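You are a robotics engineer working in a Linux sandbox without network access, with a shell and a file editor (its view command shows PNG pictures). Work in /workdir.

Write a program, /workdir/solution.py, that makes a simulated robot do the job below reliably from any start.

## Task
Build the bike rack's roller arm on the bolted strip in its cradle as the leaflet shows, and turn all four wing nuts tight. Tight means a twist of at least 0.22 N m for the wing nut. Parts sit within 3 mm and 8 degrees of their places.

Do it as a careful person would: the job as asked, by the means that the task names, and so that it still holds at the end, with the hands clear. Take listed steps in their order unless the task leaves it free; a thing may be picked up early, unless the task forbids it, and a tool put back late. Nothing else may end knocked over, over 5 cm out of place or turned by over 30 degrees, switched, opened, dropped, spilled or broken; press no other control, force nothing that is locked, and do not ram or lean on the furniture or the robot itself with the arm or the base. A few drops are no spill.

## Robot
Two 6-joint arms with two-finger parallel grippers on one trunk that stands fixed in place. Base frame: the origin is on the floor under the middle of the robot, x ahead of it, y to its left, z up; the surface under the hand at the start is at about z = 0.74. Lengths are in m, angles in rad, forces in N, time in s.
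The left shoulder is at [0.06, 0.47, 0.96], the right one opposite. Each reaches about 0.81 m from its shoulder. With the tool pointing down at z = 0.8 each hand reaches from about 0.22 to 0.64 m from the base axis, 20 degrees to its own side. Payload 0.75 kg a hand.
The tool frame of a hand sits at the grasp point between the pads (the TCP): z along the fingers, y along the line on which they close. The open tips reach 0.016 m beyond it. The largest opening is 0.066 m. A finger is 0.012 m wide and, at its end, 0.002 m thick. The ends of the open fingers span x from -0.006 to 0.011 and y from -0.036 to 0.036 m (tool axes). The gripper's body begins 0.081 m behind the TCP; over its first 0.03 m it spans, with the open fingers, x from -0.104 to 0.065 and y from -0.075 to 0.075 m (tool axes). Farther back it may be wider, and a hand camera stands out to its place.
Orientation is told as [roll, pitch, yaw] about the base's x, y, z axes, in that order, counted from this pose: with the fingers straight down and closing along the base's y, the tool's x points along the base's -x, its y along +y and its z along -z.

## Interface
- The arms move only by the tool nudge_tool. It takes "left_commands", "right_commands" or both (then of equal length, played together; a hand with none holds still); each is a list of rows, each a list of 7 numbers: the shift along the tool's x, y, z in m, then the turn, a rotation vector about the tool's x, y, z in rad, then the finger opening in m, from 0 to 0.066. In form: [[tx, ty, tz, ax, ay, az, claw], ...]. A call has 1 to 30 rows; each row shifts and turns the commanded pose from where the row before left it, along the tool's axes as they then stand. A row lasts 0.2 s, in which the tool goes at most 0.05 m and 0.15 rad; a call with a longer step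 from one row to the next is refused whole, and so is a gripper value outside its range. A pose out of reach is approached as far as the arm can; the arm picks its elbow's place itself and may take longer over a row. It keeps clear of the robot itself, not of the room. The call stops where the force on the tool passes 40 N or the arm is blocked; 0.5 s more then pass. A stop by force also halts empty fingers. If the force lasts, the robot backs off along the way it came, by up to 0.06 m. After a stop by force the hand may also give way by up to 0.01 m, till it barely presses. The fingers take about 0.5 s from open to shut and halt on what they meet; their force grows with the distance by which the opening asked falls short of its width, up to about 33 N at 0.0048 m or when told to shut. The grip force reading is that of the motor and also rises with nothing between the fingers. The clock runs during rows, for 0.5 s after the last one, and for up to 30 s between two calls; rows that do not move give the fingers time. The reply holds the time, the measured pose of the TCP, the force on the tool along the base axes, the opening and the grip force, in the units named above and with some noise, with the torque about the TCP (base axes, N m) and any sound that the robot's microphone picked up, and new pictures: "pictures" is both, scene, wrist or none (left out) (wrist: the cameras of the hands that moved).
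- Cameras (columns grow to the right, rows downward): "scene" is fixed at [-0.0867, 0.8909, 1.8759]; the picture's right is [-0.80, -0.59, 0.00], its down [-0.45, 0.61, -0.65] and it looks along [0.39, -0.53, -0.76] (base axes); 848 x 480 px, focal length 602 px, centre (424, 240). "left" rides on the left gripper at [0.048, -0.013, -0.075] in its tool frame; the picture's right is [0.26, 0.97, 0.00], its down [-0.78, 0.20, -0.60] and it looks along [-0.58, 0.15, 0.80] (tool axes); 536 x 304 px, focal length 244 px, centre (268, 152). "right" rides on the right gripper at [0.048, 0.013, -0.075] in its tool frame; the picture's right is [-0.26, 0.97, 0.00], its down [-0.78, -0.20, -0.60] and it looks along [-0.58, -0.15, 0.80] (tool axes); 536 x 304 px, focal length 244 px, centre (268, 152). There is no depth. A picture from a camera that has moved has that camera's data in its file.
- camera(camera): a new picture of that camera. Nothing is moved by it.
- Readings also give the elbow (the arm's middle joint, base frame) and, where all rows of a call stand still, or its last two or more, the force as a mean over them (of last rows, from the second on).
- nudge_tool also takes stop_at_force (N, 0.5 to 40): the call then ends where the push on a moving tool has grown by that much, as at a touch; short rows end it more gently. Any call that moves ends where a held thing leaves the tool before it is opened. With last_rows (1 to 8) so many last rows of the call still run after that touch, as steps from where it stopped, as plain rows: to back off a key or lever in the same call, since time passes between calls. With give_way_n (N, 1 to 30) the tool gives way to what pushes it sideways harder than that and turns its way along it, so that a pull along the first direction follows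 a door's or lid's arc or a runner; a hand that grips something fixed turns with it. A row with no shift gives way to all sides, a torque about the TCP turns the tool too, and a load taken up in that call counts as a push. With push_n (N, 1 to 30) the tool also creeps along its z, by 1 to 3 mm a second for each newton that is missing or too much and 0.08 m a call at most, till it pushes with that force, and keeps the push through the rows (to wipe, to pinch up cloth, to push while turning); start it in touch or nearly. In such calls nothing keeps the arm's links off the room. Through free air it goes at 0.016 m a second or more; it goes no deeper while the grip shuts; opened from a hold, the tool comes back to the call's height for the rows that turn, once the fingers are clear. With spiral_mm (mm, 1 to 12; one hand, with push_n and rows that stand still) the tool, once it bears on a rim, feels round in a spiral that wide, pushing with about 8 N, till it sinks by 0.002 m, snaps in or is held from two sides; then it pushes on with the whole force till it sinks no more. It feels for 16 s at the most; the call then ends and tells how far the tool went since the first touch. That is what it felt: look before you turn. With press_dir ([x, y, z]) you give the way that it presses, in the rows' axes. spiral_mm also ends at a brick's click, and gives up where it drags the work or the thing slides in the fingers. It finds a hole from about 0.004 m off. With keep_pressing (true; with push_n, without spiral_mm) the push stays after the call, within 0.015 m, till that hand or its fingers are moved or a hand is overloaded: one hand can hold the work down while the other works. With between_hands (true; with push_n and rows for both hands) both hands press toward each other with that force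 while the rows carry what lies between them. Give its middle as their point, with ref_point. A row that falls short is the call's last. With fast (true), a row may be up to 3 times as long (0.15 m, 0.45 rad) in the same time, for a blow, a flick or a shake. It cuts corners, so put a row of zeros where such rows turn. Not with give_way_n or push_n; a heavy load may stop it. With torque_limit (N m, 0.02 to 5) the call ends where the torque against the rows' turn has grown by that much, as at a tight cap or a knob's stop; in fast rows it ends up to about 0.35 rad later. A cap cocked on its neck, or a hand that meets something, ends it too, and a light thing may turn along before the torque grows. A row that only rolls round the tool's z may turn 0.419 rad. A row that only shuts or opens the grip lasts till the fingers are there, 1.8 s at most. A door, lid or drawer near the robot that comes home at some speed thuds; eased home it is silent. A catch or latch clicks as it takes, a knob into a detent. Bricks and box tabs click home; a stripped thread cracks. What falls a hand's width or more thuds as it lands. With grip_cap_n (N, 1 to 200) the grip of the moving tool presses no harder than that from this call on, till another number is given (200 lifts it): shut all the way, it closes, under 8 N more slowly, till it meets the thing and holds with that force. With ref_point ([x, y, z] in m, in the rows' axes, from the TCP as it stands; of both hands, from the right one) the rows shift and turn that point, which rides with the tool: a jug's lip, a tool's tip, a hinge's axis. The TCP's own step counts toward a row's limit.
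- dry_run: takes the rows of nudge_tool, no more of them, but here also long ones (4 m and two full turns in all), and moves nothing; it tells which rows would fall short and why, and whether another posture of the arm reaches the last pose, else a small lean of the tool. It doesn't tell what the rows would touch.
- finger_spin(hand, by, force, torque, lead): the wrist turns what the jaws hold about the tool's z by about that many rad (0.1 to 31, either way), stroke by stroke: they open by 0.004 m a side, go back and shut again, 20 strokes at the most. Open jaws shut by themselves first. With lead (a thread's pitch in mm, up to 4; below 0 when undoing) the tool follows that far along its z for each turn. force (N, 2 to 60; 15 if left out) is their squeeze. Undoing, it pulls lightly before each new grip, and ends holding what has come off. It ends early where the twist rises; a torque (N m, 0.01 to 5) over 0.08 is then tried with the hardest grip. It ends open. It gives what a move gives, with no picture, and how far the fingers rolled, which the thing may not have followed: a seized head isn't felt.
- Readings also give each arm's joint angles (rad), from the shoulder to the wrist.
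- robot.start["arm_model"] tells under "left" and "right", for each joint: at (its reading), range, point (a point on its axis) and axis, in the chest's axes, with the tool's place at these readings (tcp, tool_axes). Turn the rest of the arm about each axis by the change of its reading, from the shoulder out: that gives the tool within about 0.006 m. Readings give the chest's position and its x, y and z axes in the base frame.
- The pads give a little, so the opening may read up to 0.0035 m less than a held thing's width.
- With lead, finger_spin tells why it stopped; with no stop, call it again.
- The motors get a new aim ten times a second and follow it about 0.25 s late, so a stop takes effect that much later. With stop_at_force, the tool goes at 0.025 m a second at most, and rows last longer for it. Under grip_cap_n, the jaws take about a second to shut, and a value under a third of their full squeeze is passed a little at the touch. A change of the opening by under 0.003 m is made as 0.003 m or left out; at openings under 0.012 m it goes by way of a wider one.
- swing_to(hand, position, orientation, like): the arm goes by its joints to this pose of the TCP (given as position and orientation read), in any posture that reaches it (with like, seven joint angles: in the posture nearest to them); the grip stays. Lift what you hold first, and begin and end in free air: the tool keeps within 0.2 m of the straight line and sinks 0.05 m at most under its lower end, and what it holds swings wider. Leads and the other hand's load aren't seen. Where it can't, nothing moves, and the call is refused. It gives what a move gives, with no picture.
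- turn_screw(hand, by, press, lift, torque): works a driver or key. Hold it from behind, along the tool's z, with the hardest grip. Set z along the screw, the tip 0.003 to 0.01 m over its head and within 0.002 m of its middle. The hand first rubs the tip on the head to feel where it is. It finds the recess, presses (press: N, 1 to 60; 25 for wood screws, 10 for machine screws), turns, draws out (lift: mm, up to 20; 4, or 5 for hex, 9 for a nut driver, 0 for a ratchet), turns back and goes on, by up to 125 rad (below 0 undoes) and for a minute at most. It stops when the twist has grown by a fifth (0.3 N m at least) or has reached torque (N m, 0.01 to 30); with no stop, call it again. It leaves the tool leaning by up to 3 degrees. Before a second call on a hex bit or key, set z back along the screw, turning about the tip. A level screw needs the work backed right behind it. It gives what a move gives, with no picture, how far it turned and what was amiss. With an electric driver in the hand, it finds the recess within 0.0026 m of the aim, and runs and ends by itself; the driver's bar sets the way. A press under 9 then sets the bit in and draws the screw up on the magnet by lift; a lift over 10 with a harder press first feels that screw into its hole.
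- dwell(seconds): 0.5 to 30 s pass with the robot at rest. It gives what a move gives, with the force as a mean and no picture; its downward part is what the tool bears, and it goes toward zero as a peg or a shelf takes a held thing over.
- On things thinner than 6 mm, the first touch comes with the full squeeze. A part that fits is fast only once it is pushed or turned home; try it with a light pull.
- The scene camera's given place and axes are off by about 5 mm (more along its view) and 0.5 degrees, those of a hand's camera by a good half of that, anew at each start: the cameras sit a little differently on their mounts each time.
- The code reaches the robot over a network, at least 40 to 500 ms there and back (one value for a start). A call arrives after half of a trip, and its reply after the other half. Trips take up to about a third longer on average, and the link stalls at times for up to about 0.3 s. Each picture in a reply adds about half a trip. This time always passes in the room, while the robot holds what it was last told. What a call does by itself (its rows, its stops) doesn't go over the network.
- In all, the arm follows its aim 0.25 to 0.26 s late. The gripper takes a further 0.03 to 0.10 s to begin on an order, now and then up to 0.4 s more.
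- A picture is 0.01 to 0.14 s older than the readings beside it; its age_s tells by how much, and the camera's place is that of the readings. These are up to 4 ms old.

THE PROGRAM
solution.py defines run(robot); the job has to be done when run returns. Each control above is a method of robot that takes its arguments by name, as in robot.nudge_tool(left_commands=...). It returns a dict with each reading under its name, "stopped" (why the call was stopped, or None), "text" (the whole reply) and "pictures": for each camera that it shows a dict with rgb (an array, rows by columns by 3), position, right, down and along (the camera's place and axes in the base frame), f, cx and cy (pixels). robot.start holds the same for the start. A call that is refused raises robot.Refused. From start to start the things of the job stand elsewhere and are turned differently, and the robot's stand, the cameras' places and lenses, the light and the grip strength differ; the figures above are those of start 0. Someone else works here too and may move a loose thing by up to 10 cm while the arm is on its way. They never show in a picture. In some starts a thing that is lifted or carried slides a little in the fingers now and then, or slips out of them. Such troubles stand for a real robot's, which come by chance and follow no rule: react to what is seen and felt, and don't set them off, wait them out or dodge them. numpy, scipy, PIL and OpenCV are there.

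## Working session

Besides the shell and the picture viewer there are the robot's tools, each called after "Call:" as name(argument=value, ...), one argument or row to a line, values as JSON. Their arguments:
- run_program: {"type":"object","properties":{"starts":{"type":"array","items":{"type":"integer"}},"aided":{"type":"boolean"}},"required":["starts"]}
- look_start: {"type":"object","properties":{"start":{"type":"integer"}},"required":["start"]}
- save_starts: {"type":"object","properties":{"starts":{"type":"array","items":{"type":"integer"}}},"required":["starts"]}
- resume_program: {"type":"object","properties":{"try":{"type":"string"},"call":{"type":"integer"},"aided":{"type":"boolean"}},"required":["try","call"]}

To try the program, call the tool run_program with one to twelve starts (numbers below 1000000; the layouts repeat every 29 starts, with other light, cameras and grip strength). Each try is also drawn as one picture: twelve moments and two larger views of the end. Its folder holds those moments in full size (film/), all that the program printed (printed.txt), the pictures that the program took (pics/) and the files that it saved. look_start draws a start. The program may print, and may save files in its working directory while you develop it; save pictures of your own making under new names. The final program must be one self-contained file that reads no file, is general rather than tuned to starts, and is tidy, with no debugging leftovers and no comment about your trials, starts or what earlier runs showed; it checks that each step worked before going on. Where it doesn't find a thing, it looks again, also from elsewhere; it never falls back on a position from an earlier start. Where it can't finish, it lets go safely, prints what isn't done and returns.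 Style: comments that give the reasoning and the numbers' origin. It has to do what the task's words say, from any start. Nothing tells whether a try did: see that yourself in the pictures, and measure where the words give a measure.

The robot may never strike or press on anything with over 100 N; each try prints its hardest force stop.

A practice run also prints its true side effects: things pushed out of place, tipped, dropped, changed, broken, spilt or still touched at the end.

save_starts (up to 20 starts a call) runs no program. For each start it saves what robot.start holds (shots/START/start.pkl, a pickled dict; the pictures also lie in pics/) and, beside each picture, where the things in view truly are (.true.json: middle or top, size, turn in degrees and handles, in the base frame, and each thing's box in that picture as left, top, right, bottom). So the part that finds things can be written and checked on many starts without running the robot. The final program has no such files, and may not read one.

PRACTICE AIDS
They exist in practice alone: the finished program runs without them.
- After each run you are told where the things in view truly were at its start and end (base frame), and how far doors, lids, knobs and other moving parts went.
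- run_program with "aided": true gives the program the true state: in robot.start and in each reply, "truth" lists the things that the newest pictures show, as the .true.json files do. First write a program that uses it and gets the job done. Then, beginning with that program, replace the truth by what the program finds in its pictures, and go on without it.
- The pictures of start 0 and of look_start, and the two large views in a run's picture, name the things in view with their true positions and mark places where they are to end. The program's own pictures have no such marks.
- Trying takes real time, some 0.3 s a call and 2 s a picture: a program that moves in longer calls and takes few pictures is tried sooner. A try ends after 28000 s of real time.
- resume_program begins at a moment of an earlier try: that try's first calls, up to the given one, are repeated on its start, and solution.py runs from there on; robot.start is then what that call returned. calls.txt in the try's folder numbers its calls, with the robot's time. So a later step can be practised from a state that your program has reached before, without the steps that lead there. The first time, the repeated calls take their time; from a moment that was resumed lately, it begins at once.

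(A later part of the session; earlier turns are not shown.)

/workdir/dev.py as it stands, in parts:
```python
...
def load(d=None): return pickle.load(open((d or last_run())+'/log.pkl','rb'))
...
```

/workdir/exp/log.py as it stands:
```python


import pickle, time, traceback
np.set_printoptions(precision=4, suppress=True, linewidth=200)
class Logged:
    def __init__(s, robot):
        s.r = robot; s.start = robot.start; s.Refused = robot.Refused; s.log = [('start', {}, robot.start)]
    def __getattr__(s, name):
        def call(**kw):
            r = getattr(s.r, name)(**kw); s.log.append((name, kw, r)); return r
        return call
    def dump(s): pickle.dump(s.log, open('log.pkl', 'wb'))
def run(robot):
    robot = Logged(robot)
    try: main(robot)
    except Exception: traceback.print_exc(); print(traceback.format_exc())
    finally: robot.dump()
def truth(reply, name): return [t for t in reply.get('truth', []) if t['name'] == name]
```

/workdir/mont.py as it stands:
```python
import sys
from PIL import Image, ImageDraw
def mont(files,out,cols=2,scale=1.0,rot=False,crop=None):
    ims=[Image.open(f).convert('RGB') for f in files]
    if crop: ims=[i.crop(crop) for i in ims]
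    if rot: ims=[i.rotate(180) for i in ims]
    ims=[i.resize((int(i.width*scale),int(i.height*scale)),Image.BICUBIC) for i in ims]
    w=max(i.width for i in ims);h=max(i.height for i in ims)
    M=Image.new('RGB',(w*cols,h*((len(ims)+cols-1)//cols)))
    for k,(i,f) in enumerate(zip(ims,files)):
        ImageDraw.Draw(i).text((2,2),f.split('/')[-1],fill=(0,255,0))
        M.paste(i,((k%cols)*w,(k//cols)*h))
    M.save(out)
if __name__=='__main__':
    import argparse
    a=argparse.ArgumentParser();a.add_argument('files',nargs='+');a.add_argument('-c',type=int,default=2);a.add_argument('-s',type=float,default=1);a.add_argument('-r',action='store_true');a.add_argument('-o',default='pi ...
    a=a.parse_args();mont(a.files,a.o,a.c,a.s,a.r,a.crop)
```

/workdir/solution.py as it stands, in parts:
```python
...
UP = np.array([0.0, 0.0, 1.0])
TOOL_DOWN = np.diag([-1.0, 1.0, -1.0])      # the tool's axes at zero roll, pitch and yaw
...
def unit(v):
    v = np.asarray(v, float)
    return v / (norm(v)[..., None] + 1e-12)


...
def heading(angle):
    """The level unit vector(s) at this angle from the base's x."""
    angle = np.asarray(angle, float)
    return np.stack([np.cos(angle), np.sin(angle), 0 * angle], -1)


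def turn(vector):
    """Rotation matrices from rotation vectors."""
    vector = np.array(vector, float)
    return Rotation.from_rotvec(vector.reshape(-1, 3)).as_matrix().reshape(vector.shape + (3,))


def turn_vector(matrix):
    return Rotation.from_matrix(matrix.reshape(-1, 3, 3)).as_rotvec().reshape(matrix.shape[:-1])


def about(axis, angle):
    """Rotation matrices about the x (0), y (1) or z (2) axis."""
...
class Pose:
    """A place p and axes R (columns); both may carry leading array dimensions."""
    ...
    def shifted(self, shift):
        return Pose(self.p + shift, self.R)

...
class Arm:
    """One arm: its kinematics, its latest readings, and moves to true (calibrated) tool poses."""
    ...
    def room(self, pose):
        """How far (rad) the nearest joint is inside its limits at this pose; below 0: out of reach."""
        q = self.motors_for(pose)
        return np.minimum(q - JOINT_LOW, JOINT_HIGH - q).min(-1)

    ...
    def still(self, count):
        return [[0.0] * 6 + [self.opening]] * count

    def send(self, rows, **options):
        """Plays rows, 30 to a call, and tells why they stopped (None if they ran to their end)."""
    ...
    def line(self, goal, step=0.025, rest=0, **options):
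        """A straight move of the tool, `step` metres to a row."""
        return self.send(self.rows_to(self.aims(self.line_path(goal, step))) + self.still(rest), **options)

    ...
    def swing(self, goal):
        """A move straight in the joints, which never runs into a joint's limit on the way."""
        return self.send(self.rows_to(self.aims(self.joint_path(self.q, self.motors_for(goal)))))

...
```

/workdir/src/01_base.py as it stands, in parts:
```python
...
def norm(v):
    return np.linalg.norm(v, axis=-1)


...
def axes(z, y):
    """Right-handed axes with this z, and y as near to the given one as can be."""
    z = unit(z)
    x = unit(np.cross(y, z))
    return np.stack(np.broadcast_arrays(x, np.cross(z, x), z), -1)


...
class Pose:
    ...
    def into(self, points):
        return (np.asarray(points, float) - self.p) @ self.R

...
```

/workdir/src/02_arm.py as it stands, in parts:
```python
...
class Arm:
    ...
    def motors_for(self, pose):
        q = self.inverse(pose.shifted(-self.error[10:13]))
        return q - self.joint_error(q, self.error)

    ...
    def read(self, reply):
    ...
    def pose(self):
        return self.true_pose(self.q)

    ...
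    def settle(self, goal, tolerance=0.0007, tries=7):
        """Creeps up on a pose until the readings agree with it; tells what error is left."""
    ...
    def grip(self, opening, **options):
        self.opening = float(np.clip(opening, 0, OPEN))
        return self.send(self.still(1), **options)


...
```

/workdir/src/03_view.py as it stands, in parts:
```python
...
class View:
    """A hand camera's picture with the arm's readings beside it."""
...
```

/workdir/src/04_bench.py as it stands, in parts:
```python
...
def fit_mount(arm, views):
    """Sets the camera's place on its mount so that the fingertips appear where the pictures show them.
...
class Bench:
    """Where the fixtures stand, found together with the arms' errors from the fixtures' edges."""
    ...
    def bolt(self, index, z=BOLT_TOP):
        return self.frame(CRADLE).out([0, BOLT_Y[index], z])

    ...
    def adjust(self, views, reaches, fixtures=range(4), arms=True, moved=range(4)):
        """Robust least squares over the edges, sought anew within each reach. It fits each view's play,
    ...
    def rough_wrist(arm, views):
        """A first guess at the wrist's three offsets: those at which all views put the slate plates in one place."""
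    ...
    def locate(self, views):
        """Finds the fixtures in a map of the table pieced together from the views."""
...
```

```bash
cd /workdir && cat > exp/common.py <<'E'
def look_pose(a,T,head,dist,tilt0,zmin=0.925):
    ray=a.mount.R@unit([0,(70-152)/243.9,1])
    for tilt in np.arange(tilt0,0.9,0.05):
        for extra in np.arange(0,0.7,0.05):
            out=heading(np.arctan2(*(T-a.shoulder)[1::-1]))
            R=turn(np.cross(out,UP)*extra)@about(2,head)@about(1,-tilt)@TOOL_DOWN
            P=Pose(T-dist*R@ray-R@a.mount.p,R)
            if a.room(P)>0.02 and P.p[2]>zmin: return P
        break
def snap(a):
    a.send(a.still(1),pictures='wrist'); return View(a,a.reply['pictures'][a.side])
def park(a): a.swing(Pose((0.25,0.45*a.sign,1.05),TOOL_DOWN))
def survey(robot,more=True):
    arms=[Arm(robot,s) for s in('left','right')]
    for a in arms: park(a)
    B=Bench(arms); V=[]
    for a in arms:
        s=a.sign; v=[]; a.send(a.still(1))
        for x,y,h,lean in((.3,.22,0,0),(.42,.22,0,0),(.46,.42,0,.2),(.33,.48,-.9,0),(.45,.45,-1.57,0),(.40,.2,1.2,0)):
            a.swing(Pose((x,y*s,1.05),about(2,h*s)@about(1,-lean)@TOOL_DOWN)); v.append(snap(a))
        park(a); B.mounts[a]=fit_mount(a,v); B.rough_wrist(a,v); V+=v
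    B.locate(V); B.adjust(V,(10,6,3,2)); xc,yc,_=B.places[0]
    for a in arms if more else ():
        s=a.sign
        W=[((xc-.025+dx,yc+s*.39),0,0) for dx in(-.14,0,.14)]+[((xc+dx,yc+s*dy),-s*1.5,0) for dx,dy in((.05,.48),(-.05,.27))]+[((xc-.1,yc+s*.36),s*1.0,.2),((xc+.02,yc+s*.22),0,-.15),((xc+.03,yc+s*.16),-s*.8,.1),((xc+.02,yc+s*.03),-s*.4,.2)]
        for t,h,tilt in W:
            P=look_pose(a,np.array([*t,.755]),h,0.29,tilt)
            if P is None: continue
            a.swing(P); V.append(snap(a))
        park(a)
    print('fit',round(B.adjust(V,(5,3,2)),2),B.places[0])
    return arms,B,V
def all_truth(robot):
    T={}
    for n,k,r in robot.log:
        for t in r.get('truth',[]): T[(t['name'],tuple(t['centre']))]=t
    return list(T.values())
def mine(B,T):
    """truth frame -> my frame, from the fixtures"""
    names={'bolted strip':0,'top strip':1,'left peg board':2,'right peg board':3}
    P=np.array([[*t['centre'][:2],*B.places[names[t['name']],:2]] for t in T if t['name'] in names])
    a,b=P[:,:2]-P[:,:2].mean(0),P[:,2:]-P[:,2:].mean(0)
    ang=np.arctan2((a[:,0]*b[:,1]-a[:,1]*b[:,0]).sum(),(a*b).sum()); R=about(2,ang)
    return Pose(np.r_[P[:,2:].mean(0),0]-R@np.r_[P[:,:2].mean(0),0],R)
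def save_state(arms,B,V,G=None):
    pickle.dump(dict(places=B.places,bleed=B.bleed,errors=[a.error for a in arms],G=(G.p,G.R) if G else None),open('state.pkl','wb'))
def mm(v): return np.round(np.array(v)*1e3,1)
E
cat > exp/e4.py <<'E'
def main(robot):
    arms,B,V=survey(robot); G=mine(B,all_truth(robot)); save_state(arms,B,V,G)
    rng=np.random.default_rng(0)
    for a in arms:
        for p in((.40,.35,.93),(.52,.25,.93),(.45,.1,.92),(.35,.5,.85)):
            g=Pose(np.array(p)*[1,a.sign,1],about(2,rng.uniform(-1,1))@TOOL_DOWN)
            a.swing(g.shifted([0,0,.04])); out=[]
            for k in range(5):
                a.line(g,rest=2); h=a.pose; out.append(mm(h.p-g.p).tolist())
            print(a.side[0],out,mm(turn_vector(h.R@g.R.T)))
        park(a)
E
cat > b.sh <<'E'
#!/bin/bash
cat src/0*.py exp/log.py exp/common.py exp/$1.py > solution.py && python3 -m py_compile solution.py && echo built $1
E
chmod +x b.sh; ./b.sh e4
```

```text
built e4
```

Call:
run_program(
  starts=[1],
  aided=true,
)

```text
start 1: the program ran to its end; ended at 204 s after 118 calls; force stops 0; side effects: none; picture: runs/008_start1/film.png
truly, at the start (base frame, m): top strip middle [0.573, -0.003, 0.768], turned -86.0 degrees; rack roller middle [0.393, 0.307, 0.77], turned 65.0 degrees; nylon washer middle [0.41, 0.387, 0.759], turned -90.0 degrees; nylon washer middle [0.41, 0.453, 0.759], turned -90.0 degrees; short spacer middle [0.454, 0.391, 0.763], turned 0.0 degrees; rack roller middle [0.471, -0.396, 0.779], turned -73.0 degrees; nylon washer middle [0.422, -0.338, 0.759], turned -86.0 degrees; nylon washer middle [0.427, -0.404, 0.759], turned -86.0 degrees; short spacer middle [0.491, -0.333, 0.763], turned -86.0 degrees; rope pulley middle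 [0.554, -0.398, 0.756], turned 74.0 degrees; long spacer middle [0.459, 0.469, 0.784], turned -11.0 degrees; wing nut middle [0.346, 0.476, 0.757], turned -63.0 degrees; wing nut middle [0.309, 0.348, 0.75], turned -8.0 degrees; wing nut middle [0.359, -0.291, 0.747], turned 180.0 degrees; wing nut middle [0.357, -0.409, 0.76], turned -176.0 degrees; bolted strip middle [0.47, 0.03, 0.823], turned -90.0 degrees
truly, at the end (base frame, m): top strip middle [0.573, -0.003, 0.768], turned -86.0 degrees; rack roller middle [0.393, 0.307, 0.77], turned 65.0 degrees; nylon washer middle [0.41, 0.387, 0.759], turned -90.0 degrees; nylon washer middle [0.41, 0.453, 0.759], turned -90.0 degrees; short spacer middle [0.454, 0.391, 0.763], turned 0.0 degrees; rack roller middle [0.471, -0.396, 0.779], turned -73.0 degrees; nylon washer middle [0.422, -0.338, 0.759], turned -86.0 degrees; nylon washer middle [0.427, -0.404, 0.759], turned -86.0 degrees; short spacer middle [0.491, -0.333, 0.763], turned -86.0 degrees; rope pulley middle [0.554, -0.398, 0.756], turned 74.0 degrees; long spacer middle [0.459, 0.469, 0.784], turned -11.0 degrees; wing nut middle [0.346, 0.476, 0.757], turned -63.0 degrees; wing nut middle [0.309, 0.348, 0.75], turned -8.0 degrees; wing nut middle [0.359, -0.291, 0.747], turned 180.0 degrees; wing nut middle [0.357, -0.409, 0.76], turned -176.0 degrees; left peg board middle [0.445, 0.42, 0.751], turned -90.0 degrees
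fit 0.95 [0.4756 0.0319 0.0047]
l [[4.0, 0.2, 2.6], [-1.0, 0.3, -1.6], [-1.1, -0.9, 0.0], [-0.9, -0.4, 0.3], [-1.0, -0.1, -1.5]] [1.5 5.3 0.9]
l [[2.4, 0.0, 2.4], [-1.5, -0.1, -0.2], [-0.4, 0.2, 1.1], [-0.2, 0.0, 0.1], [-0.1, -0.1, 0.1]] [ 1.  -1.5 -0.7]
l [[2.1, -0.6, 3.5], [-0.3, 1.3, -2.8], [-0.7, 0.5, 0.2], [0.3, -0.5, 2.2], [0.6, -0.5, 1.1]] [-2.1 -2.  -2.9]
l [[0.8, 0.4, 0.4], [-0.7, 0.4, -0.3], [-0.8, 0.4, -0.8], [-0.3, -1.0, -0.4], [0.1, -0.5, -0.2]] [-1.   2.2 -5.9]
r [[2.5, 0.9, 2.5], [0.0, 0.7, -0.6], [-0.3, 0.5, -0.4], [-1.2, -0.2, -0.2], [0.1, -0.3, -1.1]] [-0.4  2.9 -2.4]
r [[1.6, 1.8, 3.1], [-1.2, 0.3, -2.3], [-1.3, -0.3, -1.5], [-0.2, 0.3, -0.3], [-0.5, 0.2, -0.0]] [-1.3  0.7 -2.8]
r [[0.8, 0.1, 2.5], [0.1, -0.2, -1.1], [-0.6, -0.4, -1.2], [0.4, -0.6, 0.1], [-0.1, 1.8, -0.4]] [-3.1 -2.8  3.5]
r [[0.3, 0.4, 1.0], [0.3, -0.6, 0.1], [-1.1, -0.5, -1.0], [-0.3, -0.6, -0.9], [-0.0, -0.8, -0.2]] [-0.2 -1.6 -4.9]
```

```bash
cd /workdir && tail -3 runs/008_start1/calls.txt | cut -c1-200; cat >> exp/common.py <<'E'
def restore(robot,path):
    S=pickle.load(open(path,'rb'))
    st=pickle.load(open('/workdir/shots/%s/start.pkl'%path.split('_start')[1].split('/')[0],'rb'))
    now=robot.start; robot.start=st
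    arms=[Arm(robot,s) for s in('left','right')]; robot.start=now
    for a,e in zip(arms,S['errors']): a.error=e; a.read(now); a.opening=a.width if a.width>.06 or a.squeeze<3 else 0
    B=Bench(arms); B.places=S['places']; B.bleed=S['bleed']
    return arms,B,Pose(*S['G'])
def near(robot,G,name,p):
    for n,k,r in robot.log[::-1]:
        c=[t for t in r.get('truth',[]) if t['name']==name and norm((G.out(t['centre'])-p)[:2])<.035]
        if c:
            t=min(c,key=lambda t:norm(G.out(t['centre'])-p)); return G.out(t['centre']),t
    return None,None
def tell(a,tag,ref):
    print(tag,'tcp',mm(a.pose.p-ref),'F',a.force,'w',mm(a.width),a.squeeze,a.reply['stopped'] or '')
def extra(a):
    return [l for l in a.reply['text'].split('\n') if not l.startswith(('left_','right_','time_s','chest'))]
E
cat > exp/e5.py <<'E'
def main(robot):
    print([k for k in robot.start])
    arms,B,G=restore(robot,'/workdir/runs/008_start1/state.pkl'); a=arms[0]
    w=G.out([.41,.387,.7595]); R=about(2,-.3)@TOOL_DOWN; hold=np.array([.003,0,.011])
    g=Pose(w-R@hold,R); a.opening=.04
    a.swing(g.shifted([0,0,.12])); a.line(g.shifted([0,0,.03])); a.settle(g.shifted([0,0,.03])); snap(a)
    a.line(g,step=.01); a.settle(g); snap(a); tell(a,'at',g.p)
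    a.grip(0,grip_cap_n=15); tell(a,'shut',g.p); snap(a)
    a.line(g.shifted([0,0,.17]),step=.02); snap(a); c,t=near(robot,G,'nylon washer',a.pose.out(hold)); print('in hand',mm(a.pose.into(c)),t['tilt'])
    b=B.bolt(0); print('bolt true-mine',mm(G.out([.47,.03+.2415,.879])-b))
    top=Pose(b+[0,0,.0025]-R@hold,R)
    a.line(top.shifted([0,0,.03]))
    for off in (0.0,0.0015,0.003,0.005):
        s=top.shifted([0,off,.008]); a.line(s); a.settle(s); snap(a); c,t=near(robot,G,'nylon washer',b); print('off',off,mm(c-b),t['tilt'])
        a.line(s.shifted([0,0,-.025]),step=.004,stop_at_force=8,rest=2); tell(a,' down',top.p); snap(a); c,t=near(robot,G,'nylon washer',b); print('  ',mm(c-b),t['tilt'])
        if a.pose.p[2]>top.p[2]-.008:
            t0=a.reply['time_s']; a.send(a.still(5),push_n=4,spiral_mm=6); tell(a,' spiral',top.p); print(extra(a),a.reply['time_s']-t0); snap(a); c,t=near(robot,G,'nylon washer',b); print('  ',mm(c-b),t['tilt'])
        a.line(Pose([*a.pose.p[:2],top.p[2]+.015],R),step=.005)
E
./b.sh e5
```

```text
116 200.9 s nudge_tool
117 202.1 s nudge_tool
118 204.2 s nudge_tool
built e5
```

Call:
resume_program(
  try="008_start1",
  call=118,
  aided=true,
)

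```text
start 1: the program ran to its end; ended at 331 s after 63 calls; force stops 0; side effects: arm base is still touched; arm ring00 is still touched; picture: runs/009_start1/film.png
truly, at the start (base frame, m): top strip middle [0.573, -0.003, 0.768], turned -86.0 degrees; rack roller middle [0.393, 0.307, 0.77], turned 65.0 degrees; nylon washer middle [0.41, 0.387, 0.759], turned -90.0 degrees; nylon washer middle [0.41, 0.453, 0.759], turned -90.0 degrees; short spacer middle [0.454, 0.391, 0.763], turned 0.0 degrees; rack roller middle [0.471, -0.396, 0.779], turned -73.0 degrees; nylon washer middle [0.422, -0.338, 0.759], turned -86.0 degrees; nylon washer middle [0.427, -0.404, 0.759], turned -86.0 degrees; short spacer middle [0.491, -0.333, 0.763], turned -86.0 degrees; rope pulley middle [0.554, -0.398, 0.756], turned 74.0 degrees; long spacer middle [0.459, 0.469, 0.784], turned -11.0 degrees; wing nut middle [0.346, 0.476, 0.757], turned -63.0 degrees; wing nut middle [0.309, 0.348, 0.75], turned -8.0 degrees; wing nut middle [0.359, -0.291, 0.747], turned 180.0 degrees; wing nut middle [0.357, -0.409, 0.76], turned -176.0 degrees; bolted strip middle [0.47, 0.03, 0.823], turned -90.0 degrees
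truly, at the end (base frame, m): top strip middle [0.573, -0.003, 0.768], turned -86.0 degrees; rack roller middle [0.393, 0.307, 0.77], turned 65.0 degrees; nylon washer middle [0.465, 0.278, 0.911], turned -5.0 degrees; nylon washer middle [0.41, 0.453, 0.759], turned -90.0 degrees; short spacer middle [0.454, 0.391, 0.763], turned 0.0 degrees; rack roller middle [0.471, -0.396, 0.779], turned -73.0 degrees; nylon washer middle [0.422, -0.338, 0.759], turned -86.0 degrees; nylon washer middle [0.427, -0.404, 0.759], turned -86.0 degrees; short spacer middle [0.491, -0.333, 0.763], turned -86.0 degrees; rope pulley middle [0.554, -0.398, 0.756], turned 74.0 degrees; long spacer middle [0.459, 0.469, 0.784], turned -11.0 degrees; wing nut middle [0.347, 0.474, 0.757], turned -63.0 degrees; wing nut middle [0.309, 0.348, 0.749], turned -8.0 degrees; wing nut middle [0.359, -0.291, 0.747], turned 180.0 degrees; wing nut middle [0.357, -0.409, 0.76], turned -176.0 degrees; left peg board middle [0.445, 0.42, 0.751], turned -90.0 degrees
_orientation', 'left_force', 'left_wrist_torque', 'left_width', 'left_grasp_force', 'left_joint angles', 'left_elbow', 'right_position', 'right_orientation', 'right_force', 'right_wrist_torque', 'right_width', 'right_grasp_force', 'right_joint angles', 'right_elbow', "right joints allow a turn about the tool's z of", 'chest position', 'chest axes', 'truth', 'pictures', 'arm_model']
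at tcp [-0.1 -0.3 -0. ] F [ 0.5 -0.3 -4.7] w 40.0 0.0 
shut tcp [ 1.3 -0.8  0.5] F [ 1.5 -0.6  0.1] w 21.7 12.9 
in hand [ 5.8  1.3 11.7] 0
bolt true-mine [-1.1 -0.2  0. ]
off 0.0 [-2.2  3.3 11. ] 1
 down tcp [ 0.2 -1.4 -3. ] F [-0.9 -0.9 -2.4] w 21.7 12.7 stopped in row 5 (left hand): the force on the tool changed by as much as was asked; the commanded pose now lies on the row's line, as far along as the tool got
   [-2.1  1.3  0. ] 0
 spiral tcp [  3.8  -2.4 -73.5] F [-2.2 -0.4  3.3] w 21.7 12.9 
["left joints allow a turn about the tool's z of: [3.142, -2.793]"] 12.700000000000017
   [  1.9  -0.6 -70. ] 1
off 0.0015 [-2.2  4.3 12. ] 1
 down tcp [1.5 2.7 3.3] F [-0.1 -0.3 -0.4] w 21.7 13.2 stopped in row 4 (left hand): the force on the tool changed by as much as was asked; the commanded pose now lies on the row's line, as far along as the tool got
   [-3.2  6.3  7. ] 1
 spiral tcp [ 1.4  3.  -1.7] F [-0.1 -0.4  2.1] w 21.6 12.6 stopped in row 5 (left hand): it sank and bears again, or is held from two sides; the commanded pose is now the measured one
["left joints allow a turn about the tool's z of: [3.142, -2.793]", 'the left tool went since the first touch: [-0.0001, -0.0001, -0.0051]', 'stopped in row 5 (left hand): it sank and bears again, or is held from two sides; the commanded pose is now the measured one'] 13.100000000000023
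   [-1.2  5.3  6. ] 8
off 0.003 [-2.2  6.3 16. ] 8
 down tcp [ 3.2  2.5 -2.2] F [-0.6  0.8  0.3] w 21.4 15.7 stopped in row 7 (left hand): the force on the tool changed by as much as was asked; the commanded pose now lies on the row's line, as far along as the tool got
   [-2.2  5.3  7. ] 6
 spiral tcp [ -0.4  -2.5 -77.5] F [-5.5  3.   1.8] w 20.7 13.2 
["left joints allow a turn about the tool's z of: [3.142, -2.793]", 'the left tool went since the first touch: [-0.0023, -0.0048, -0.0752]'] 18.80000000000001
   [ -3.1  -0.7 -66. ] 12
off 0.005 [-3.2  7.3 18. ] 11
 down tcp [ -1.2   0.3 -14.4] F [-0.1  0.8  0.9] w 11.1 12.2 stopped in row 8 (left hand): the held thing left the tool; the commanded pose is now the measured one
   [-3.2  8.3  6. ] 95
```

```bash
cd /workdir && ls runs/009_start1/pics/*left.png | head -20 | tr '\n' ' '; python3 mont.py -r -c 3 -s 1 $(ls runs/009_start1/pics/*left.png | grep -v 000_ | head -9)
```

```text
runs/009_start1/pics/155_left.png runs/009_start1/pics/163_left.png runs/009_start1/pics/165_left.png runs/009_start1/pics/167_left.png runs/009_start1/pics/173_left.png runs/009_start1/pics/175_left.png runs/009_start1/pics/178_left.png runs/009_start1/pics/189_left.png runs/009_start1/pics/191_left.png runs/009_start1/pics/194_left.png runs/009_start1/pics/204_left.png runs/009_start1/pics/207_left.png runs/009_start1/pics/210_left.png runs/009_start1/pics/214_left.png runs/009_start1/pics/216_left.png 
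```

View /workdir/pics/v.png

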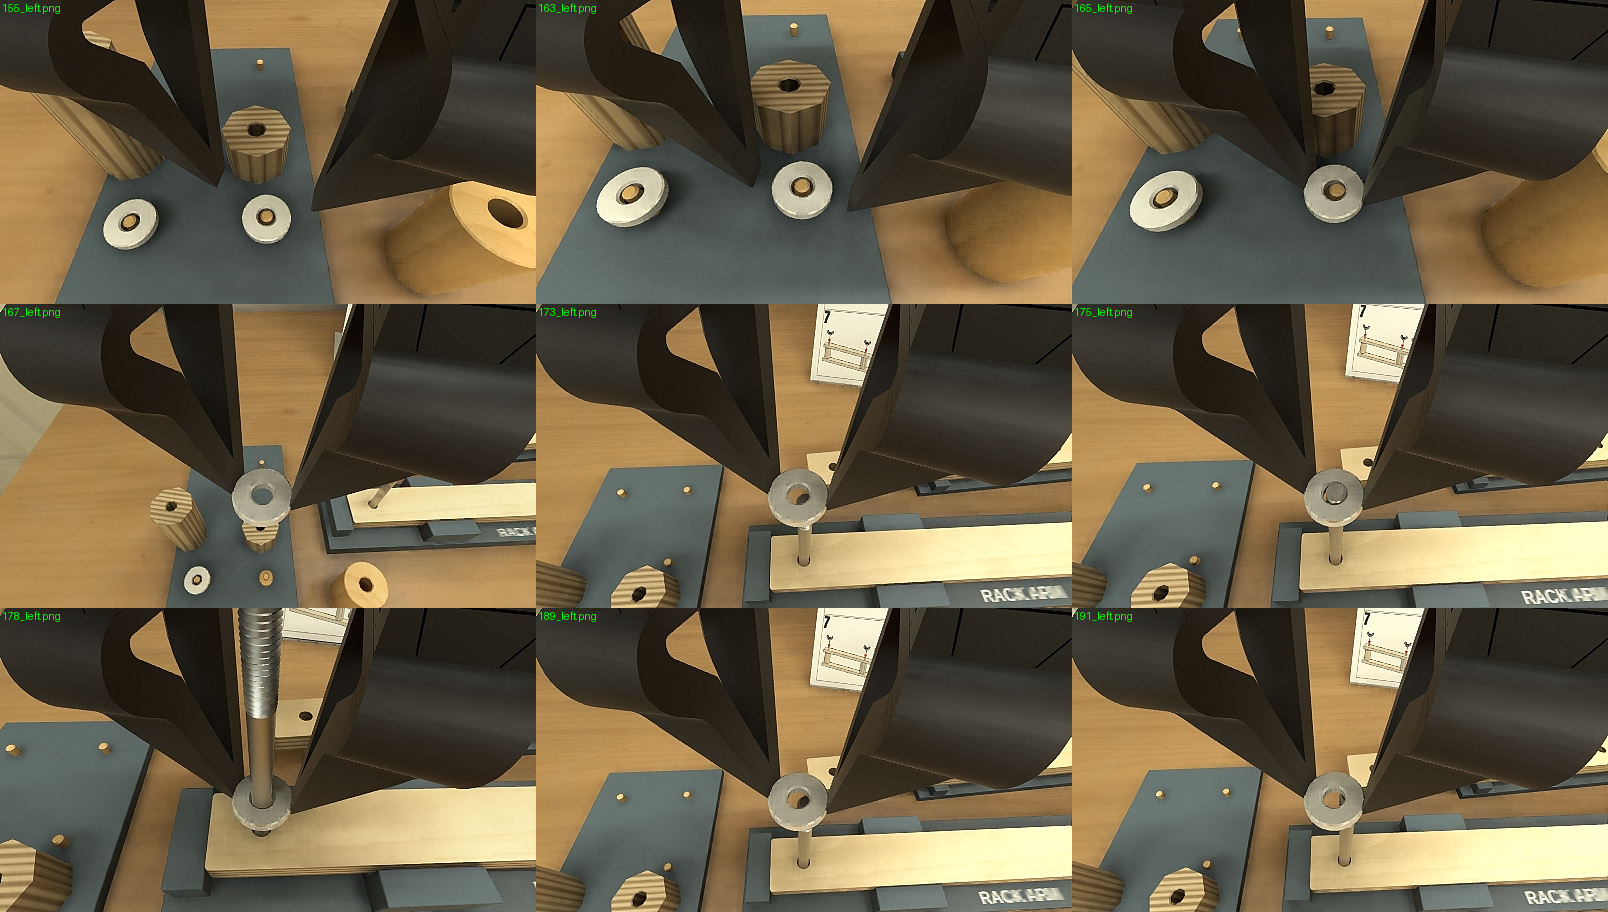

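```bash
cd /workdir && cat > exp/e6.py <<'E'
def main(robot):
    arms,B,G=restore(robot,'/workdir/runs/008_start1/state.pkl')
    for a,p,ways in ((arms[1],[.357,-.409,.76],((0,0),(1.57,0),(.8,.3),(0,-.5))),(arms[1],[.359,-.291,.747],((0,0),(1.57,0),(-1.,.3),(0,-.5))),(arms[0],[.309,.348,.75],((0,0),(-1.57,0),(-1.,.3),(0,-.5)))):
        w=G.out(p)
        for h,t in ways:
            R=about(2,h)@about(1,-t)@TOOL_DOWN
            g=Pose(w-R@[-.012,0,.045],R)
            a.line(a.pose.shifted([0,0,.08]))
            if a.room(g)<0: print('no',h,t); continue
            a.swing(g.shifted([0,0,.08])); a.line(g); v=snap(a)
        print(near(robot,G,'wing nut',w)[1])
        a.line(a.pose.shifted([0,0,.1]))
E
./b.sh e6
```

```text
built e6
```

Call:
resume_program(
  try="008_start1",
  call=118,
  aided=true,
)

```text
start 1: the program ran to its end; ended at 289 s after 51 calls; force stops 0; side effects: none; picture: runs/010_start1/film.png
truly, at the start (base frame, m): top strip middle [0.573, -0.003, 0.768], turned -86.0 degrees; rack roller middle [0.393, 0.307, 0.77], turned 65.0 degrees; nylon washer middle [0.41, 0.387, 0.759], turned -90.0 degrees; nylon washer middle [0.41, 0.453, 0.759], turned -90.0 degrees; short spacer middle [0.454, 0.391, 0.763], turned 0.0 degrees; rack roller middle [0.471, -0.396, 0.779], turned -73.0 degrees; nylon washer middle [0.422, -0.338, 0.759], turned -86.0 degrees; nylon washer middle [0.427, -0.404, 0.759], turned -86.0 degrees; short spacer middle [0.491, -0.333, 0.763], turned -86.0 degrees; rope pulley middle [0.554, -0.398, 0.756], turned 74.0 degrees; long spacer middle [0.459, 0.469, 0.784], turned -11.0 degrees; wing nut middle [0.346, 0.476, 0.757], turned -63.0 degrees; wing nut middle [0.309, 0.348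, 0.75], turned -8.0 degrees; wing nut middle [0.359, -0.291, 0.747], turned 180.0 degrees; wing nut middle [0.357, -0.409, 0.76], turned -176.0 degrees; bolted strip middle [0.47, 0.03, 0.823], turned -90.0 degrees
truly, at the end (base frame, m): top strip middle [0.573, -0.003, 0.768], turned -86.0 degrees; rack roller middle [0.393, 0.307, 0.77], turned 65.0 degrees; nylon washer middle [0.41, 0.387, 0.759], turned -90.0 degrees; nylon washer middle [0.41, 0.453, 0.759], turned -90.0 degrees; short spacer middle [0.454, 0.391, 0.763], turned 0.0 degrees; rack roller middle [0.471, -0.396, 0.779], turned -73.0 degrees; nylon washer middle [0.422, -0.338, 0.759], turned -86.0 degrees; nylon washer middle [0.427, -0.404, 0.759], turned -86.0 degrees; short spacer middle [0.491, -0.333, 0.763], turned -86.0 degrees; rope pulley middle [0.554, -0.398, 0.756], turned 74.0 degrees; long spacer middle [0.459, 0.469, 0.784], turned -11.0 degrees; wing nut middle [0.346, 0.476, 0.757], turned -63.0 degrees; wing nut middle [0.309, 0.348, 0.75], turned -8.0 degrees; wing nut middle [0.359, -0.291, 0.747], turned 180.0 degrees; wing nut middle [0.357, -0.409, 0.76], turned -176.0 degrees; right peg board middle [0.459, -0.368, 0.752], turned -86.0 degrees
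{'name': 'wing nut', 'centre': [0.357, -0.409, 0.76], 'size': [0.039, 0.016, 0.022], 'yaw': -176.0, 'tilt': 0, 'foot_top_z': [0.749, 0.771]}
{'name': 'wing nut', 'centre': [0.359, -0.291, 0.747], 'size': [0.039, 0.016, 0.022], 'yaw': 180.0, 'tilt': 117, 'foot_top_z': [0.734, 0.759]}
{'name': 'wing nut', 'centre': [0.309, 0.348, 0.75], 'size': [0.039, 0.016, 0.022], 'yaw': -8.0, 'tilt': 140, 'foot_top_z': [0.736, 0.763]}
```

```bash
cd /workdir && python3 mont.py -r -c 4 -s 2.2 --crop 190 60 350 200 $(ls runs/010_start1/pics/*t.png | grep -v 000_ )
```

```text
(no output)
```

View /workdir/pics/v.png

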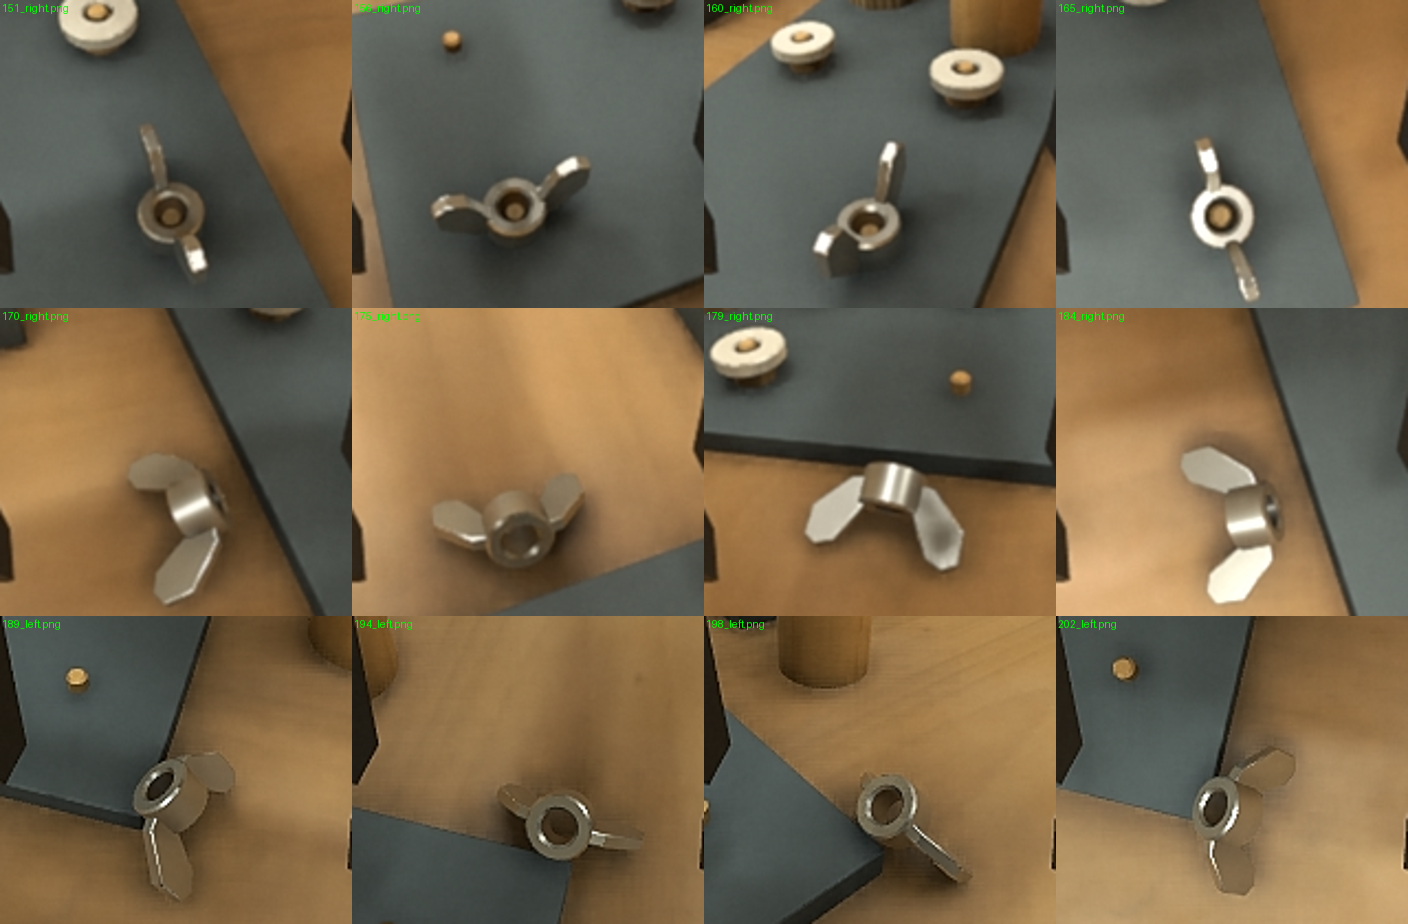

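```bash
cd /workdir && cat >> exp/common.py <<'E'
def nut(a,G,b,tag,name='wing nut'):
    snap(a); c,t=near(a.robot,G,name,b)
    if c is None: print(tag,'none'); return
    print(tag,'| part',mm(c-b),'tilt',t['tilt'],'yaw',t['yaw'],'| tcp',mm(a.pose.p-b),'F',a.force,'Tz',a.torque[2],'w',mm(a.width)); return c
def why(a): print('   ',[l[:230] for l in extra(a) if 'joints allow' not in l],a.reply['time_s'])
E
cat > exp/e7.py <<'E'
def main(robot):
    arms,B,G=restore(robot,'/workdir/runs/008_start1/state.pkl'); a=arms[1]
    w=G.out([.357,-.409,.76]); R=about(2,np.radians(-176+270))@TOOL_DOWN; hold=np.array([.003,0,.014])
    g=Pose(w-R@hold,R); a.opening=.055
    a.swing(g.shifted([0,0,.12])); a.line(g.shifted([0,0,.03])); a.line(g,step=.01); a.settle(g)
    a.grip(0); nut(a,G,w,'shut')
    a.line(g.shifted([0,0,.17]),step=.02); b=G.out([.47,.03-.2415,.879])
    top=Pose(b+[0,0,.011]-R@hold,R)
    a.line(top.shifted([0,0,.03])); s=top.shifted([0,0,.008])
    for k in range(3):
        a.settle(s); c=nut(a,G,b,'above'); s=Pose(a.pose.p+[*(b-c)[:2],0],R); s.p[2]=top.p[2]+.008
        if norm((b-c)[:2])<.0011: break
    a.line(s.shifted([0,0,-.025]),step=.003,stop_at_force=6,rest=2); why(a); nut(a,G,b,'down')
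    a.send(a.still(5),push_n=3); why(a); nut(a,G,b,'push')
    for k in range(3):
        a.send([[0,0,0,0,0,.2,0]]*4,push_n=3); why(a); nut(a,G,b,'turned')
    a.grip(.05); nut(a,G,b,'open')
    a.read(robot.finger_spin(hand='right',by=12,force=15,torque=.25,lead=1.41)); why(a); a.opening=a.width; nut(a,G,b,'spun')
E
./b.sh e7
```

```text
built e7
```

Call:
resume_program(
  try="008_start1",
  call=118,
  aided=true,
)

```text
start 1: the program ran to its end; ended at 294 s after 31 calls; force stops 0; side effects: arm nut3 is still touched; picture: runs/011_start1/film.png
truly, at the start (base frame, m): top strip middle [0.573, -0.003, 0.768], turned -86.0 degrees; rack roller middle [0.393, 0.307, 0.77], turned 65.0 degrees; nylon washer middle [0.41, 0.387, 0.759], turned -90.0 degrees; nylon washer middle [0.41, 0.453, 0.759], turned -90.0 degrees; short spacer middle [0.454, 0.391, 0.763], turned 0.0 degrees; rack roller middle [0.471, -0.396, 0.779], turned -73.0 degrees; nylon washer middle [0.422, -0.338, 0.759], turned -86.0 degrees; nylon washer middle [0.427, -0.404, 0.759], turned -86.0 degrees; short spacer middle [0.491, -0.333, 0.763], turned -86.0 degrees; rope pulley middle [0.554, -0.398, 0.756], turned 74.0 degrees; long spacer middle [0.459, 0.469, 0.784], turned -11.0 degrees; wing nut middle [0.346, 0.476, 0.757], turned -63.0 degrees; wing nut middle [0.309, 0.348, 0.75], turned -8.0 degrees; wing nut middle [0.359, -0.291, 0.747], turned 180.0 degrees; wing nut middle [0.357, -0.409, 0.76], turned -176.0 degrees; bolted strip middle [0.47, 0.03, 0.823], turned -90.0 degrees
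truly, at the end (base frame, m): top strip middle [0.573, -0.003, 0.768], turned -86.0 degrees; rack roller middle [0.393, 0.307, 0.77], turned 65.0 degrees; nylon washer middle [0.41, 0.387, 0.759], turned -90.0 degrees; nylon washer middle [0.41, 0.453, 0.759], turned -90.0 degrees; short spacer middle [0.454, 0.391, 0.763], turned 0.0 degrees; rack roller middle [0.47, -0.397, 0.779], turned -73.0 degrees; nylon washer middle [0.421, -0.338, 0.759], turned -86.0 degrees; nylon washer middle [0.426, -0.404, 0.759], turned -86.0 degrees; short spacer middle [0.491, -0.333, 0.763], turned -86.0 degrees; rope pulley middle [0.554, -0.398, 0.756], turned 75.0 degrees; long spacer middle [0.459, 0.469, 0.784], turned -11.0 degrees; wing nut middle [0.346, 0.476, 0.757], turned -63.0 degrees; wing nut middle [0.309, 0.348, 0.75], turned -8.0 degrees; wing nut middle [0.359, -0.291, 0.747], turned 180.0 degrees; wing nut middle [0.47, -0.211, 0.887], turned -13.0 degrees; right peg board middle [0.459, -0.368, 0.752], turned -85.0 degrees
shut | part [2. 0. 0.] tilt 1 yaw -176.0 | tcp [-0.8  2.2 12.6] F [ 1.1 -0.7  5. ] Tz -0.05 w 37.8
above | part [ 1.   0.5 22. ] tilt 1 yaw -176.0 | tcp [-0.5  3.2 33.1] F [9.  5.5 0.2] Tz -0.02 w 37.8
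above | part [ 0.  -0.5 21. ] tilt 1 yaw -175.0 | tcp [-1.3  2.3 32.6] F [-6.4 -4.3  0.8] Tz 0.0 w 37.8
    ["stopped in row 6 (right hand): the force on the tool changed by as much as was asked; the commanded pose now lies on the row's line, as far along as the tool got"] 231.5
down | part [ 0.  -0.5 14. ] tilt 1 yaw -176.0 | tcp [-0.9  2.8 24.8] F [-2.3 -0.5 -2.7] Tz 0.05 w 37.8
    [] 234.1
push | part [ 0.  -0.5 10. ] tilt 1 yaw -176.0 | tcp [-1.   3.  21.6] F [ 0.7 -0.4  2.5] Tz -0.02 w 37.8
    [] 236.4
turned | part [-0.   0.5  8. ] tilt 1 yaw 139.0 | tcp [ 0.5  2.6 19.5] F [ 4.7  3.2 10.7] Tz 0.08 w 37.8
    [] 238.8
turned | part [-1.   0.5  8. ] tilt 0 yaw 93.0 | tcp [ 0.1  1.7 19.2] F [-4.5 -1.8  2.1] Tz 0.09 w 37.8
    [] 241.1
turned | part [-0.   0.5  8. ] tilt 0 yaw 47.0 | tcp [ 0.4  0.3 19.1] F [ 0.8  0.  11.3] Tz 0.09 w 37.8
open | part [-1.   0.5  8. ] tilt 0 yaw 47.0 | tcp [-1.1  3.  16.5] F [-1.1 -1.   2.9] Tz 0.01 w 49.8
    ['fingers rolled: 1.047', 'strokes: 1', 'stopped: the grip shut on nothing'] 292.1
spun | part [-0.   0.5  8. ] tilt 0 yaw -13.0 | tcp [0.2 1.6 2.4] F [ 1.  -0.2  0. ] Tz 0.0 w 13.3
```

```bash
cd /workdir && tail -18 runs/011_start1/calls.txt | tr '\n' ';'; ls runs/011_start1/pics | grep png | tr '\n' ' '; python3 mont.py -r -c 4 -s 1.6 --crop 150 40 390 220 $(ls runs/011_start1/pics/*right.png | grep -v 000_ | sed -n '1p;3p;4p;5p;6p;8p;9p;10p')
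```

```text
132 226.3 s nudge_tool;133 227.5 s nudge_tool;134 228.8 s nudge_tool;135 229.6 s nudge_tool;136 231.5 s nudge_tool;137 232.3 s nudge_tool;138 234.1 s nudge_tool;139 234.9 s nudge_tool;140 236.4 s nudge_tool;141 237.3 s nudge_tool;142 238.8 s nudge_tool;143 239.6 s nudge_tool;144 241.1 s nudge_tool;145 242.0 s nudge_tool;146 243.1 s nudge_tool;147 243.9 s nudge_tool;148 292.1 s finger_spin;149 293.5 s nudge_tool;152_right.png 158_right.png 166_right.png 168_right.png 170_right.png 172_right.png 174_right.png 177_right.png 179_right.png 182_right.png 
```

View /workdir/pics/v.png

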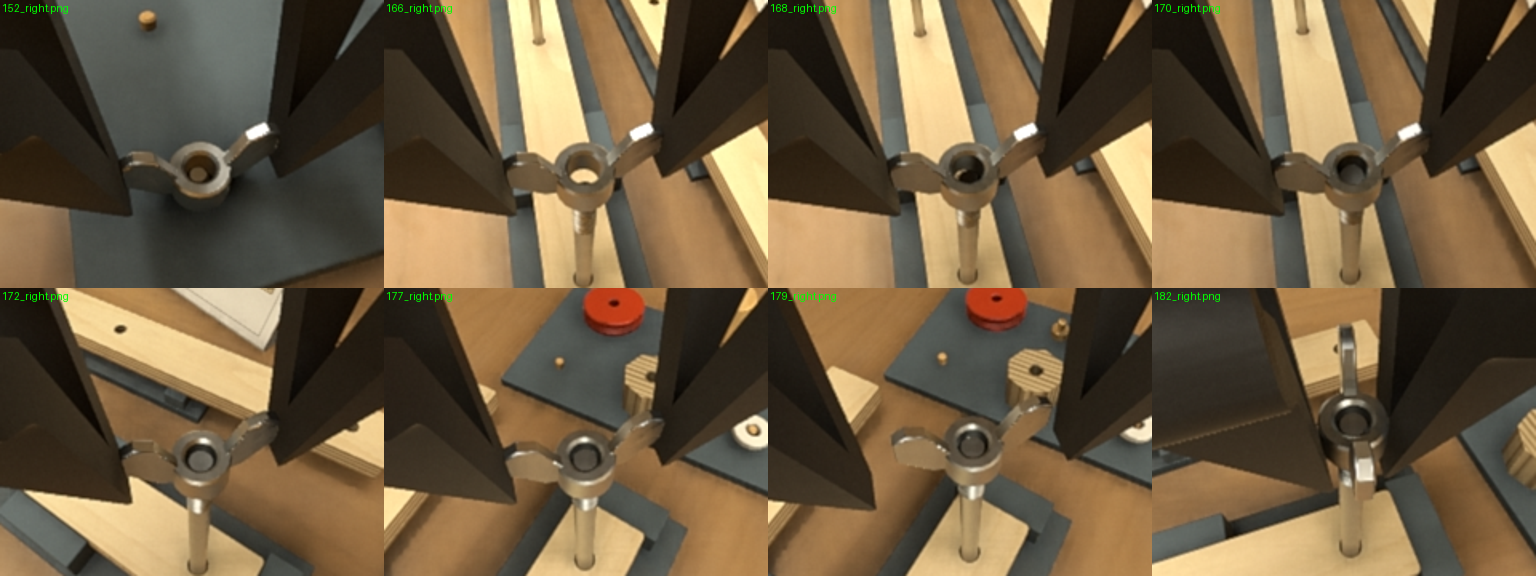

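```bash
cd /workdir && cat >> exp/common.py <<'E'
def fork(a,G,b,lean,strokes,step=.4,limit=.15,depth=.009):
    out=heading(np.arctan2(*(b-a.shoulder)[1::-1]))
    z=turn(np.cross(out,UP)*lean)@-UP
    tip=np.array([.003,0,.016])
    for k in range(strokes):
        c,t=near(a.robot,G,'wing nut',b); yaw=np.radians(t['yaw'])
        C=[axes(z,np.cross(heading(yaw+j*np.pi),UP)) for j in(0,1)]
        at=c+[0,0,-.011+depth]
        P=[Pose(at-R@[0,0,.016],R) for R in C]; sp=[a.motors_for(p)[5] for p in P]
        j=min((0,1),key=lambda j:sp[j] if sp[j]>-2.85 else 9); P=P[j]
        a.opening=.027; a.line(a.pose.shifted(-.03*a.pose.z)); a.swing(P.shifted(-.025*z)); a.line(P,step=.008); a.settle(P,.001)
        n=int((2.85-a.q[5])/step)
        a.send([[0,0,0,0,0,step,a.opening]]*n,torque_limit=limit); s=a.reply['stopped']
        nut(a,G,b,'stroke %.1f %.1f'%(sp[j],a.q[5]))
        if s: print(s[:100])
        a.send([[0,0,0,0,0,-.3,a.opening]])
E
cat > exp/e8.py <<'E'
def main(robot):
    arms,B,G=restore(robot,'/workdir/runs/008_start1/state.pkl'); a=arms[1]; a.opening=.05
    b=G.out([.47,.03-.2415,.879]); nut(a,G,b,'begin')
    a.line(a.pose.shifted([0,0,.03]))
    fork(a,G,b,0,4); fork(a,G,b,.38,5)
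    a.line(a.pose.shifted([0,0,.05]))
E
./b.sh e8
```

```text
built e8
```

Call:
resume_program(
  try="011_start1",
  call=147,
  aided=true,
)

```text
start 1: the program ran to its end; ended at 408 s after 91 calls; force stops 0; side effects: none; picture: runs/012_start1/film.png
truly, at the start (base frame, m): top strip middle [0.573, -0.003, 0.768], turned -86.0 degrees; rack roller middle [0.393, 0.307, 0.77], turned 65.0 degrees; nylon washer middle [0.41, 0.387, 0.759], turned -90.0 degrees; nylon washer middle [0.41, 0.453, 0.759], turned -90.0 degrees; short spacer middle [0.454, 0.391, 0.763], turned 0.0 degrees; rack roller middle [0.471, -0.396, 0.779], turned -73.0 degrees; nylon washer middle [0.422, -0.338, 0.759], turned -86.0 degrees; nylon washer middle [0.427, -0.404, 0.759], turned -86.0 degrees; short spacer middle [0.491, -0.333, 0.763], turned -86.0 degrees; rope pulley middle [0.554, -0.398, 0.756], turned 74.0 degrees; long spacer middle [0.459, 0.469, 0.784], turned -11.0 degrees; wing nut middle [0.346, 0.476, 0.757], turned -63.0 degrees; wing nut middle [0.309, 0.348, 0.75], turned -8.0 degrees; wing nut middle [0.359, -0.291, 0.747], turned 180.0 degrees; wing nut middle [0.357, -0.409, 0.76], turned -176.0 degrees; bolted strip middle [0.47, 0.03, 0.823], turned -90.0 degrees
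truly, at the end (base frame, m): top strip middle [0.573, -0.003, 0.768], turned -86.0 degrees; rack roller middle [0.393, 0.307, 0.77], turned 65.0 degrees; nylon washer middle [0.41, 0.387, 0.759], turned -90.0 degrees; nylon washer middle [0.41, 0.453, 0.759], turned -90.0 degrees; short spacer middle [0.454, 0.391, 0.763], turned 0.0 degrees; rack roller middle [0.47, -0.397, 0.779], turned -73.0 degrees; nylon washer middle [0.421, -0.338, 0.759], turned -86.0 degrees; nylon washer middle [0.426, -0.404, 0.759], turned -86.0 degrees; short spacer middle [0.491, -0.333, 0.763], turned -86.0 degrees; rope pulley middle [0.554, -0.398, 0.756], turned 75.0 degrees; long spacer middle [0.459, 0.469, 0.784], turned -11.0 degrees; wing nut middle [0.346, 0.476, 0.757], turned -63.0 degrees; wing nut middle [0.309, 0.348, 0.75], turned -8.0 degrees; wing nut middle [0.359, -0.291, 0.747], turned 180.0 degrees; wing nut middle [0.47, -0.211, 0.882], turned 118.0 degrees; right peg board middle [0.459, -0.368, 0.752], turned -85.0 degrees
begin | part [-1.   0.5  8. ] tilt 0 yaw 47.0 | tcp [-1.2  3.1 16.4] F [-1.6 -1.   2.5] Tz 0.05 w 49.8
stroke -0.2 2.6 | part [-0.   0.5  8. ] tilt 0 yaw -58.0 | tcp [-3.1  1.8 23.3] F [-7.9 -5.2 -0.3] Tz 0.0 w 27.0
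stroke -1.5 2.5 | part [1.  0.5 7. ] tilt 1 yaw 126.0 | tcp [-1.1  0.5 21. ] F [ 7.3  3.  -1.1] Tz 0.06 w 27.0
stroke -1.6 2.8 | part [-1.   0.5  6. ] tilt 0 yaw -69.0 | tcp [-4.4  2.9 22.2] F [ 2.5  3.4 -2.6] Tz 0.03 w 26.9
stroke -1.3 2.7 | part [ 2.  -0.5  6. ] tilt 1 yaw 124.0 | tcp [-2.2  4.7 21. ] F [ 4.6  4.7 -2.6] Tz 0.03 w 27.0
stroke -1.6 2.8 | part [ 2.  -0.5  5. ] tilt 1 yaw -72.0 | tcp [-6.5  0.5 23. ] F [ 0.9  1.  -2.2] Tz 0.0 w 26.9
stroke -1.3 2.7 | part [-1.  -0.5  5. ] tilt 0 yaw -157.0 | tcp [-3.  -1.9 18.1] F [0.  0.1 1.7] Tz -0.08 w 26.7
stroke 0.2 2.6 | part [ 0.  -0.5  4. ] tilt 0 yaw 148.0 | tcp [-10.3   3.5  20. ] F [ 3.6  3.8 -5.5] Tz 0.06 w 26.9
stroke -2.0 2.8 | part [ 5.  -0.5  5. ] tilt 3 yaw -68.0 | tcp [-2.2  1.1 20.5] F [1.8 1.7 5.1] Tz 0.03 w 27.4
stroke -1.3 2.6 | part [6.  0.5 4. ] tilt 3 yaw 118.0 | tcp [-2.1  1.6 18.6] F [-2.7 -0.1  2.2] Tz 0.11 w 27.4
```

```bash
cd /workdir && cat > exp/e9.py <<'E'
def main(robot):
    arms,B,G=restore(robot,'/workdir/runs/008_start1/state.pkl'); a=arms[1]; a.opening=0
    b=G.out([.47,.03-.2415,.879]); R=a.pose.R; c=nut(a,G,b,'begin')
    def place(tilt,off):
        a.line(a.pose.shifted([0,0,.012])); c,t=near(robot,G,'wing nut',b)
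        a.line(Pose(a.pose.p,turn(R[:,1]*tilt)@R)); c=nut(a,G,b,' up')
        s=a.pose.shifted([*(b-c)[:2]+off,b[2]+.02-c[2]]); a.settle(s); nut(a,G,b,' above')
        a.line(s.shifted([0,0,-.016]),step=.003,rest=2); nut(a,G,b,' down')
    def lift():
        P=a.pose; a.line(P.shifted([0,0,.008]),step=.003,rest=2); nut(a,G,b,' lift')
    a.line(a.pose.shifted([0,0,-.007]),step=.003,rest=2); nut(a,G,b,'pushed'); lift()
    place(0.25,0); lift()
    place(0,0); a.grip(.05); nut(a,G,b,' open'); a.grip(0); nut(a,G,b,' shut'); lift()
    place(0,0)
    for k in range(4):
        a.send([[0,0,0,0,0,.15,0]]*3); nut(a,G,b,'turned'); P=a.pose; lift(); a.line(P.shifted([0,0,-.003]),step=.003,rest=2)
E
./b.sh e9
```

```text
built e9
```

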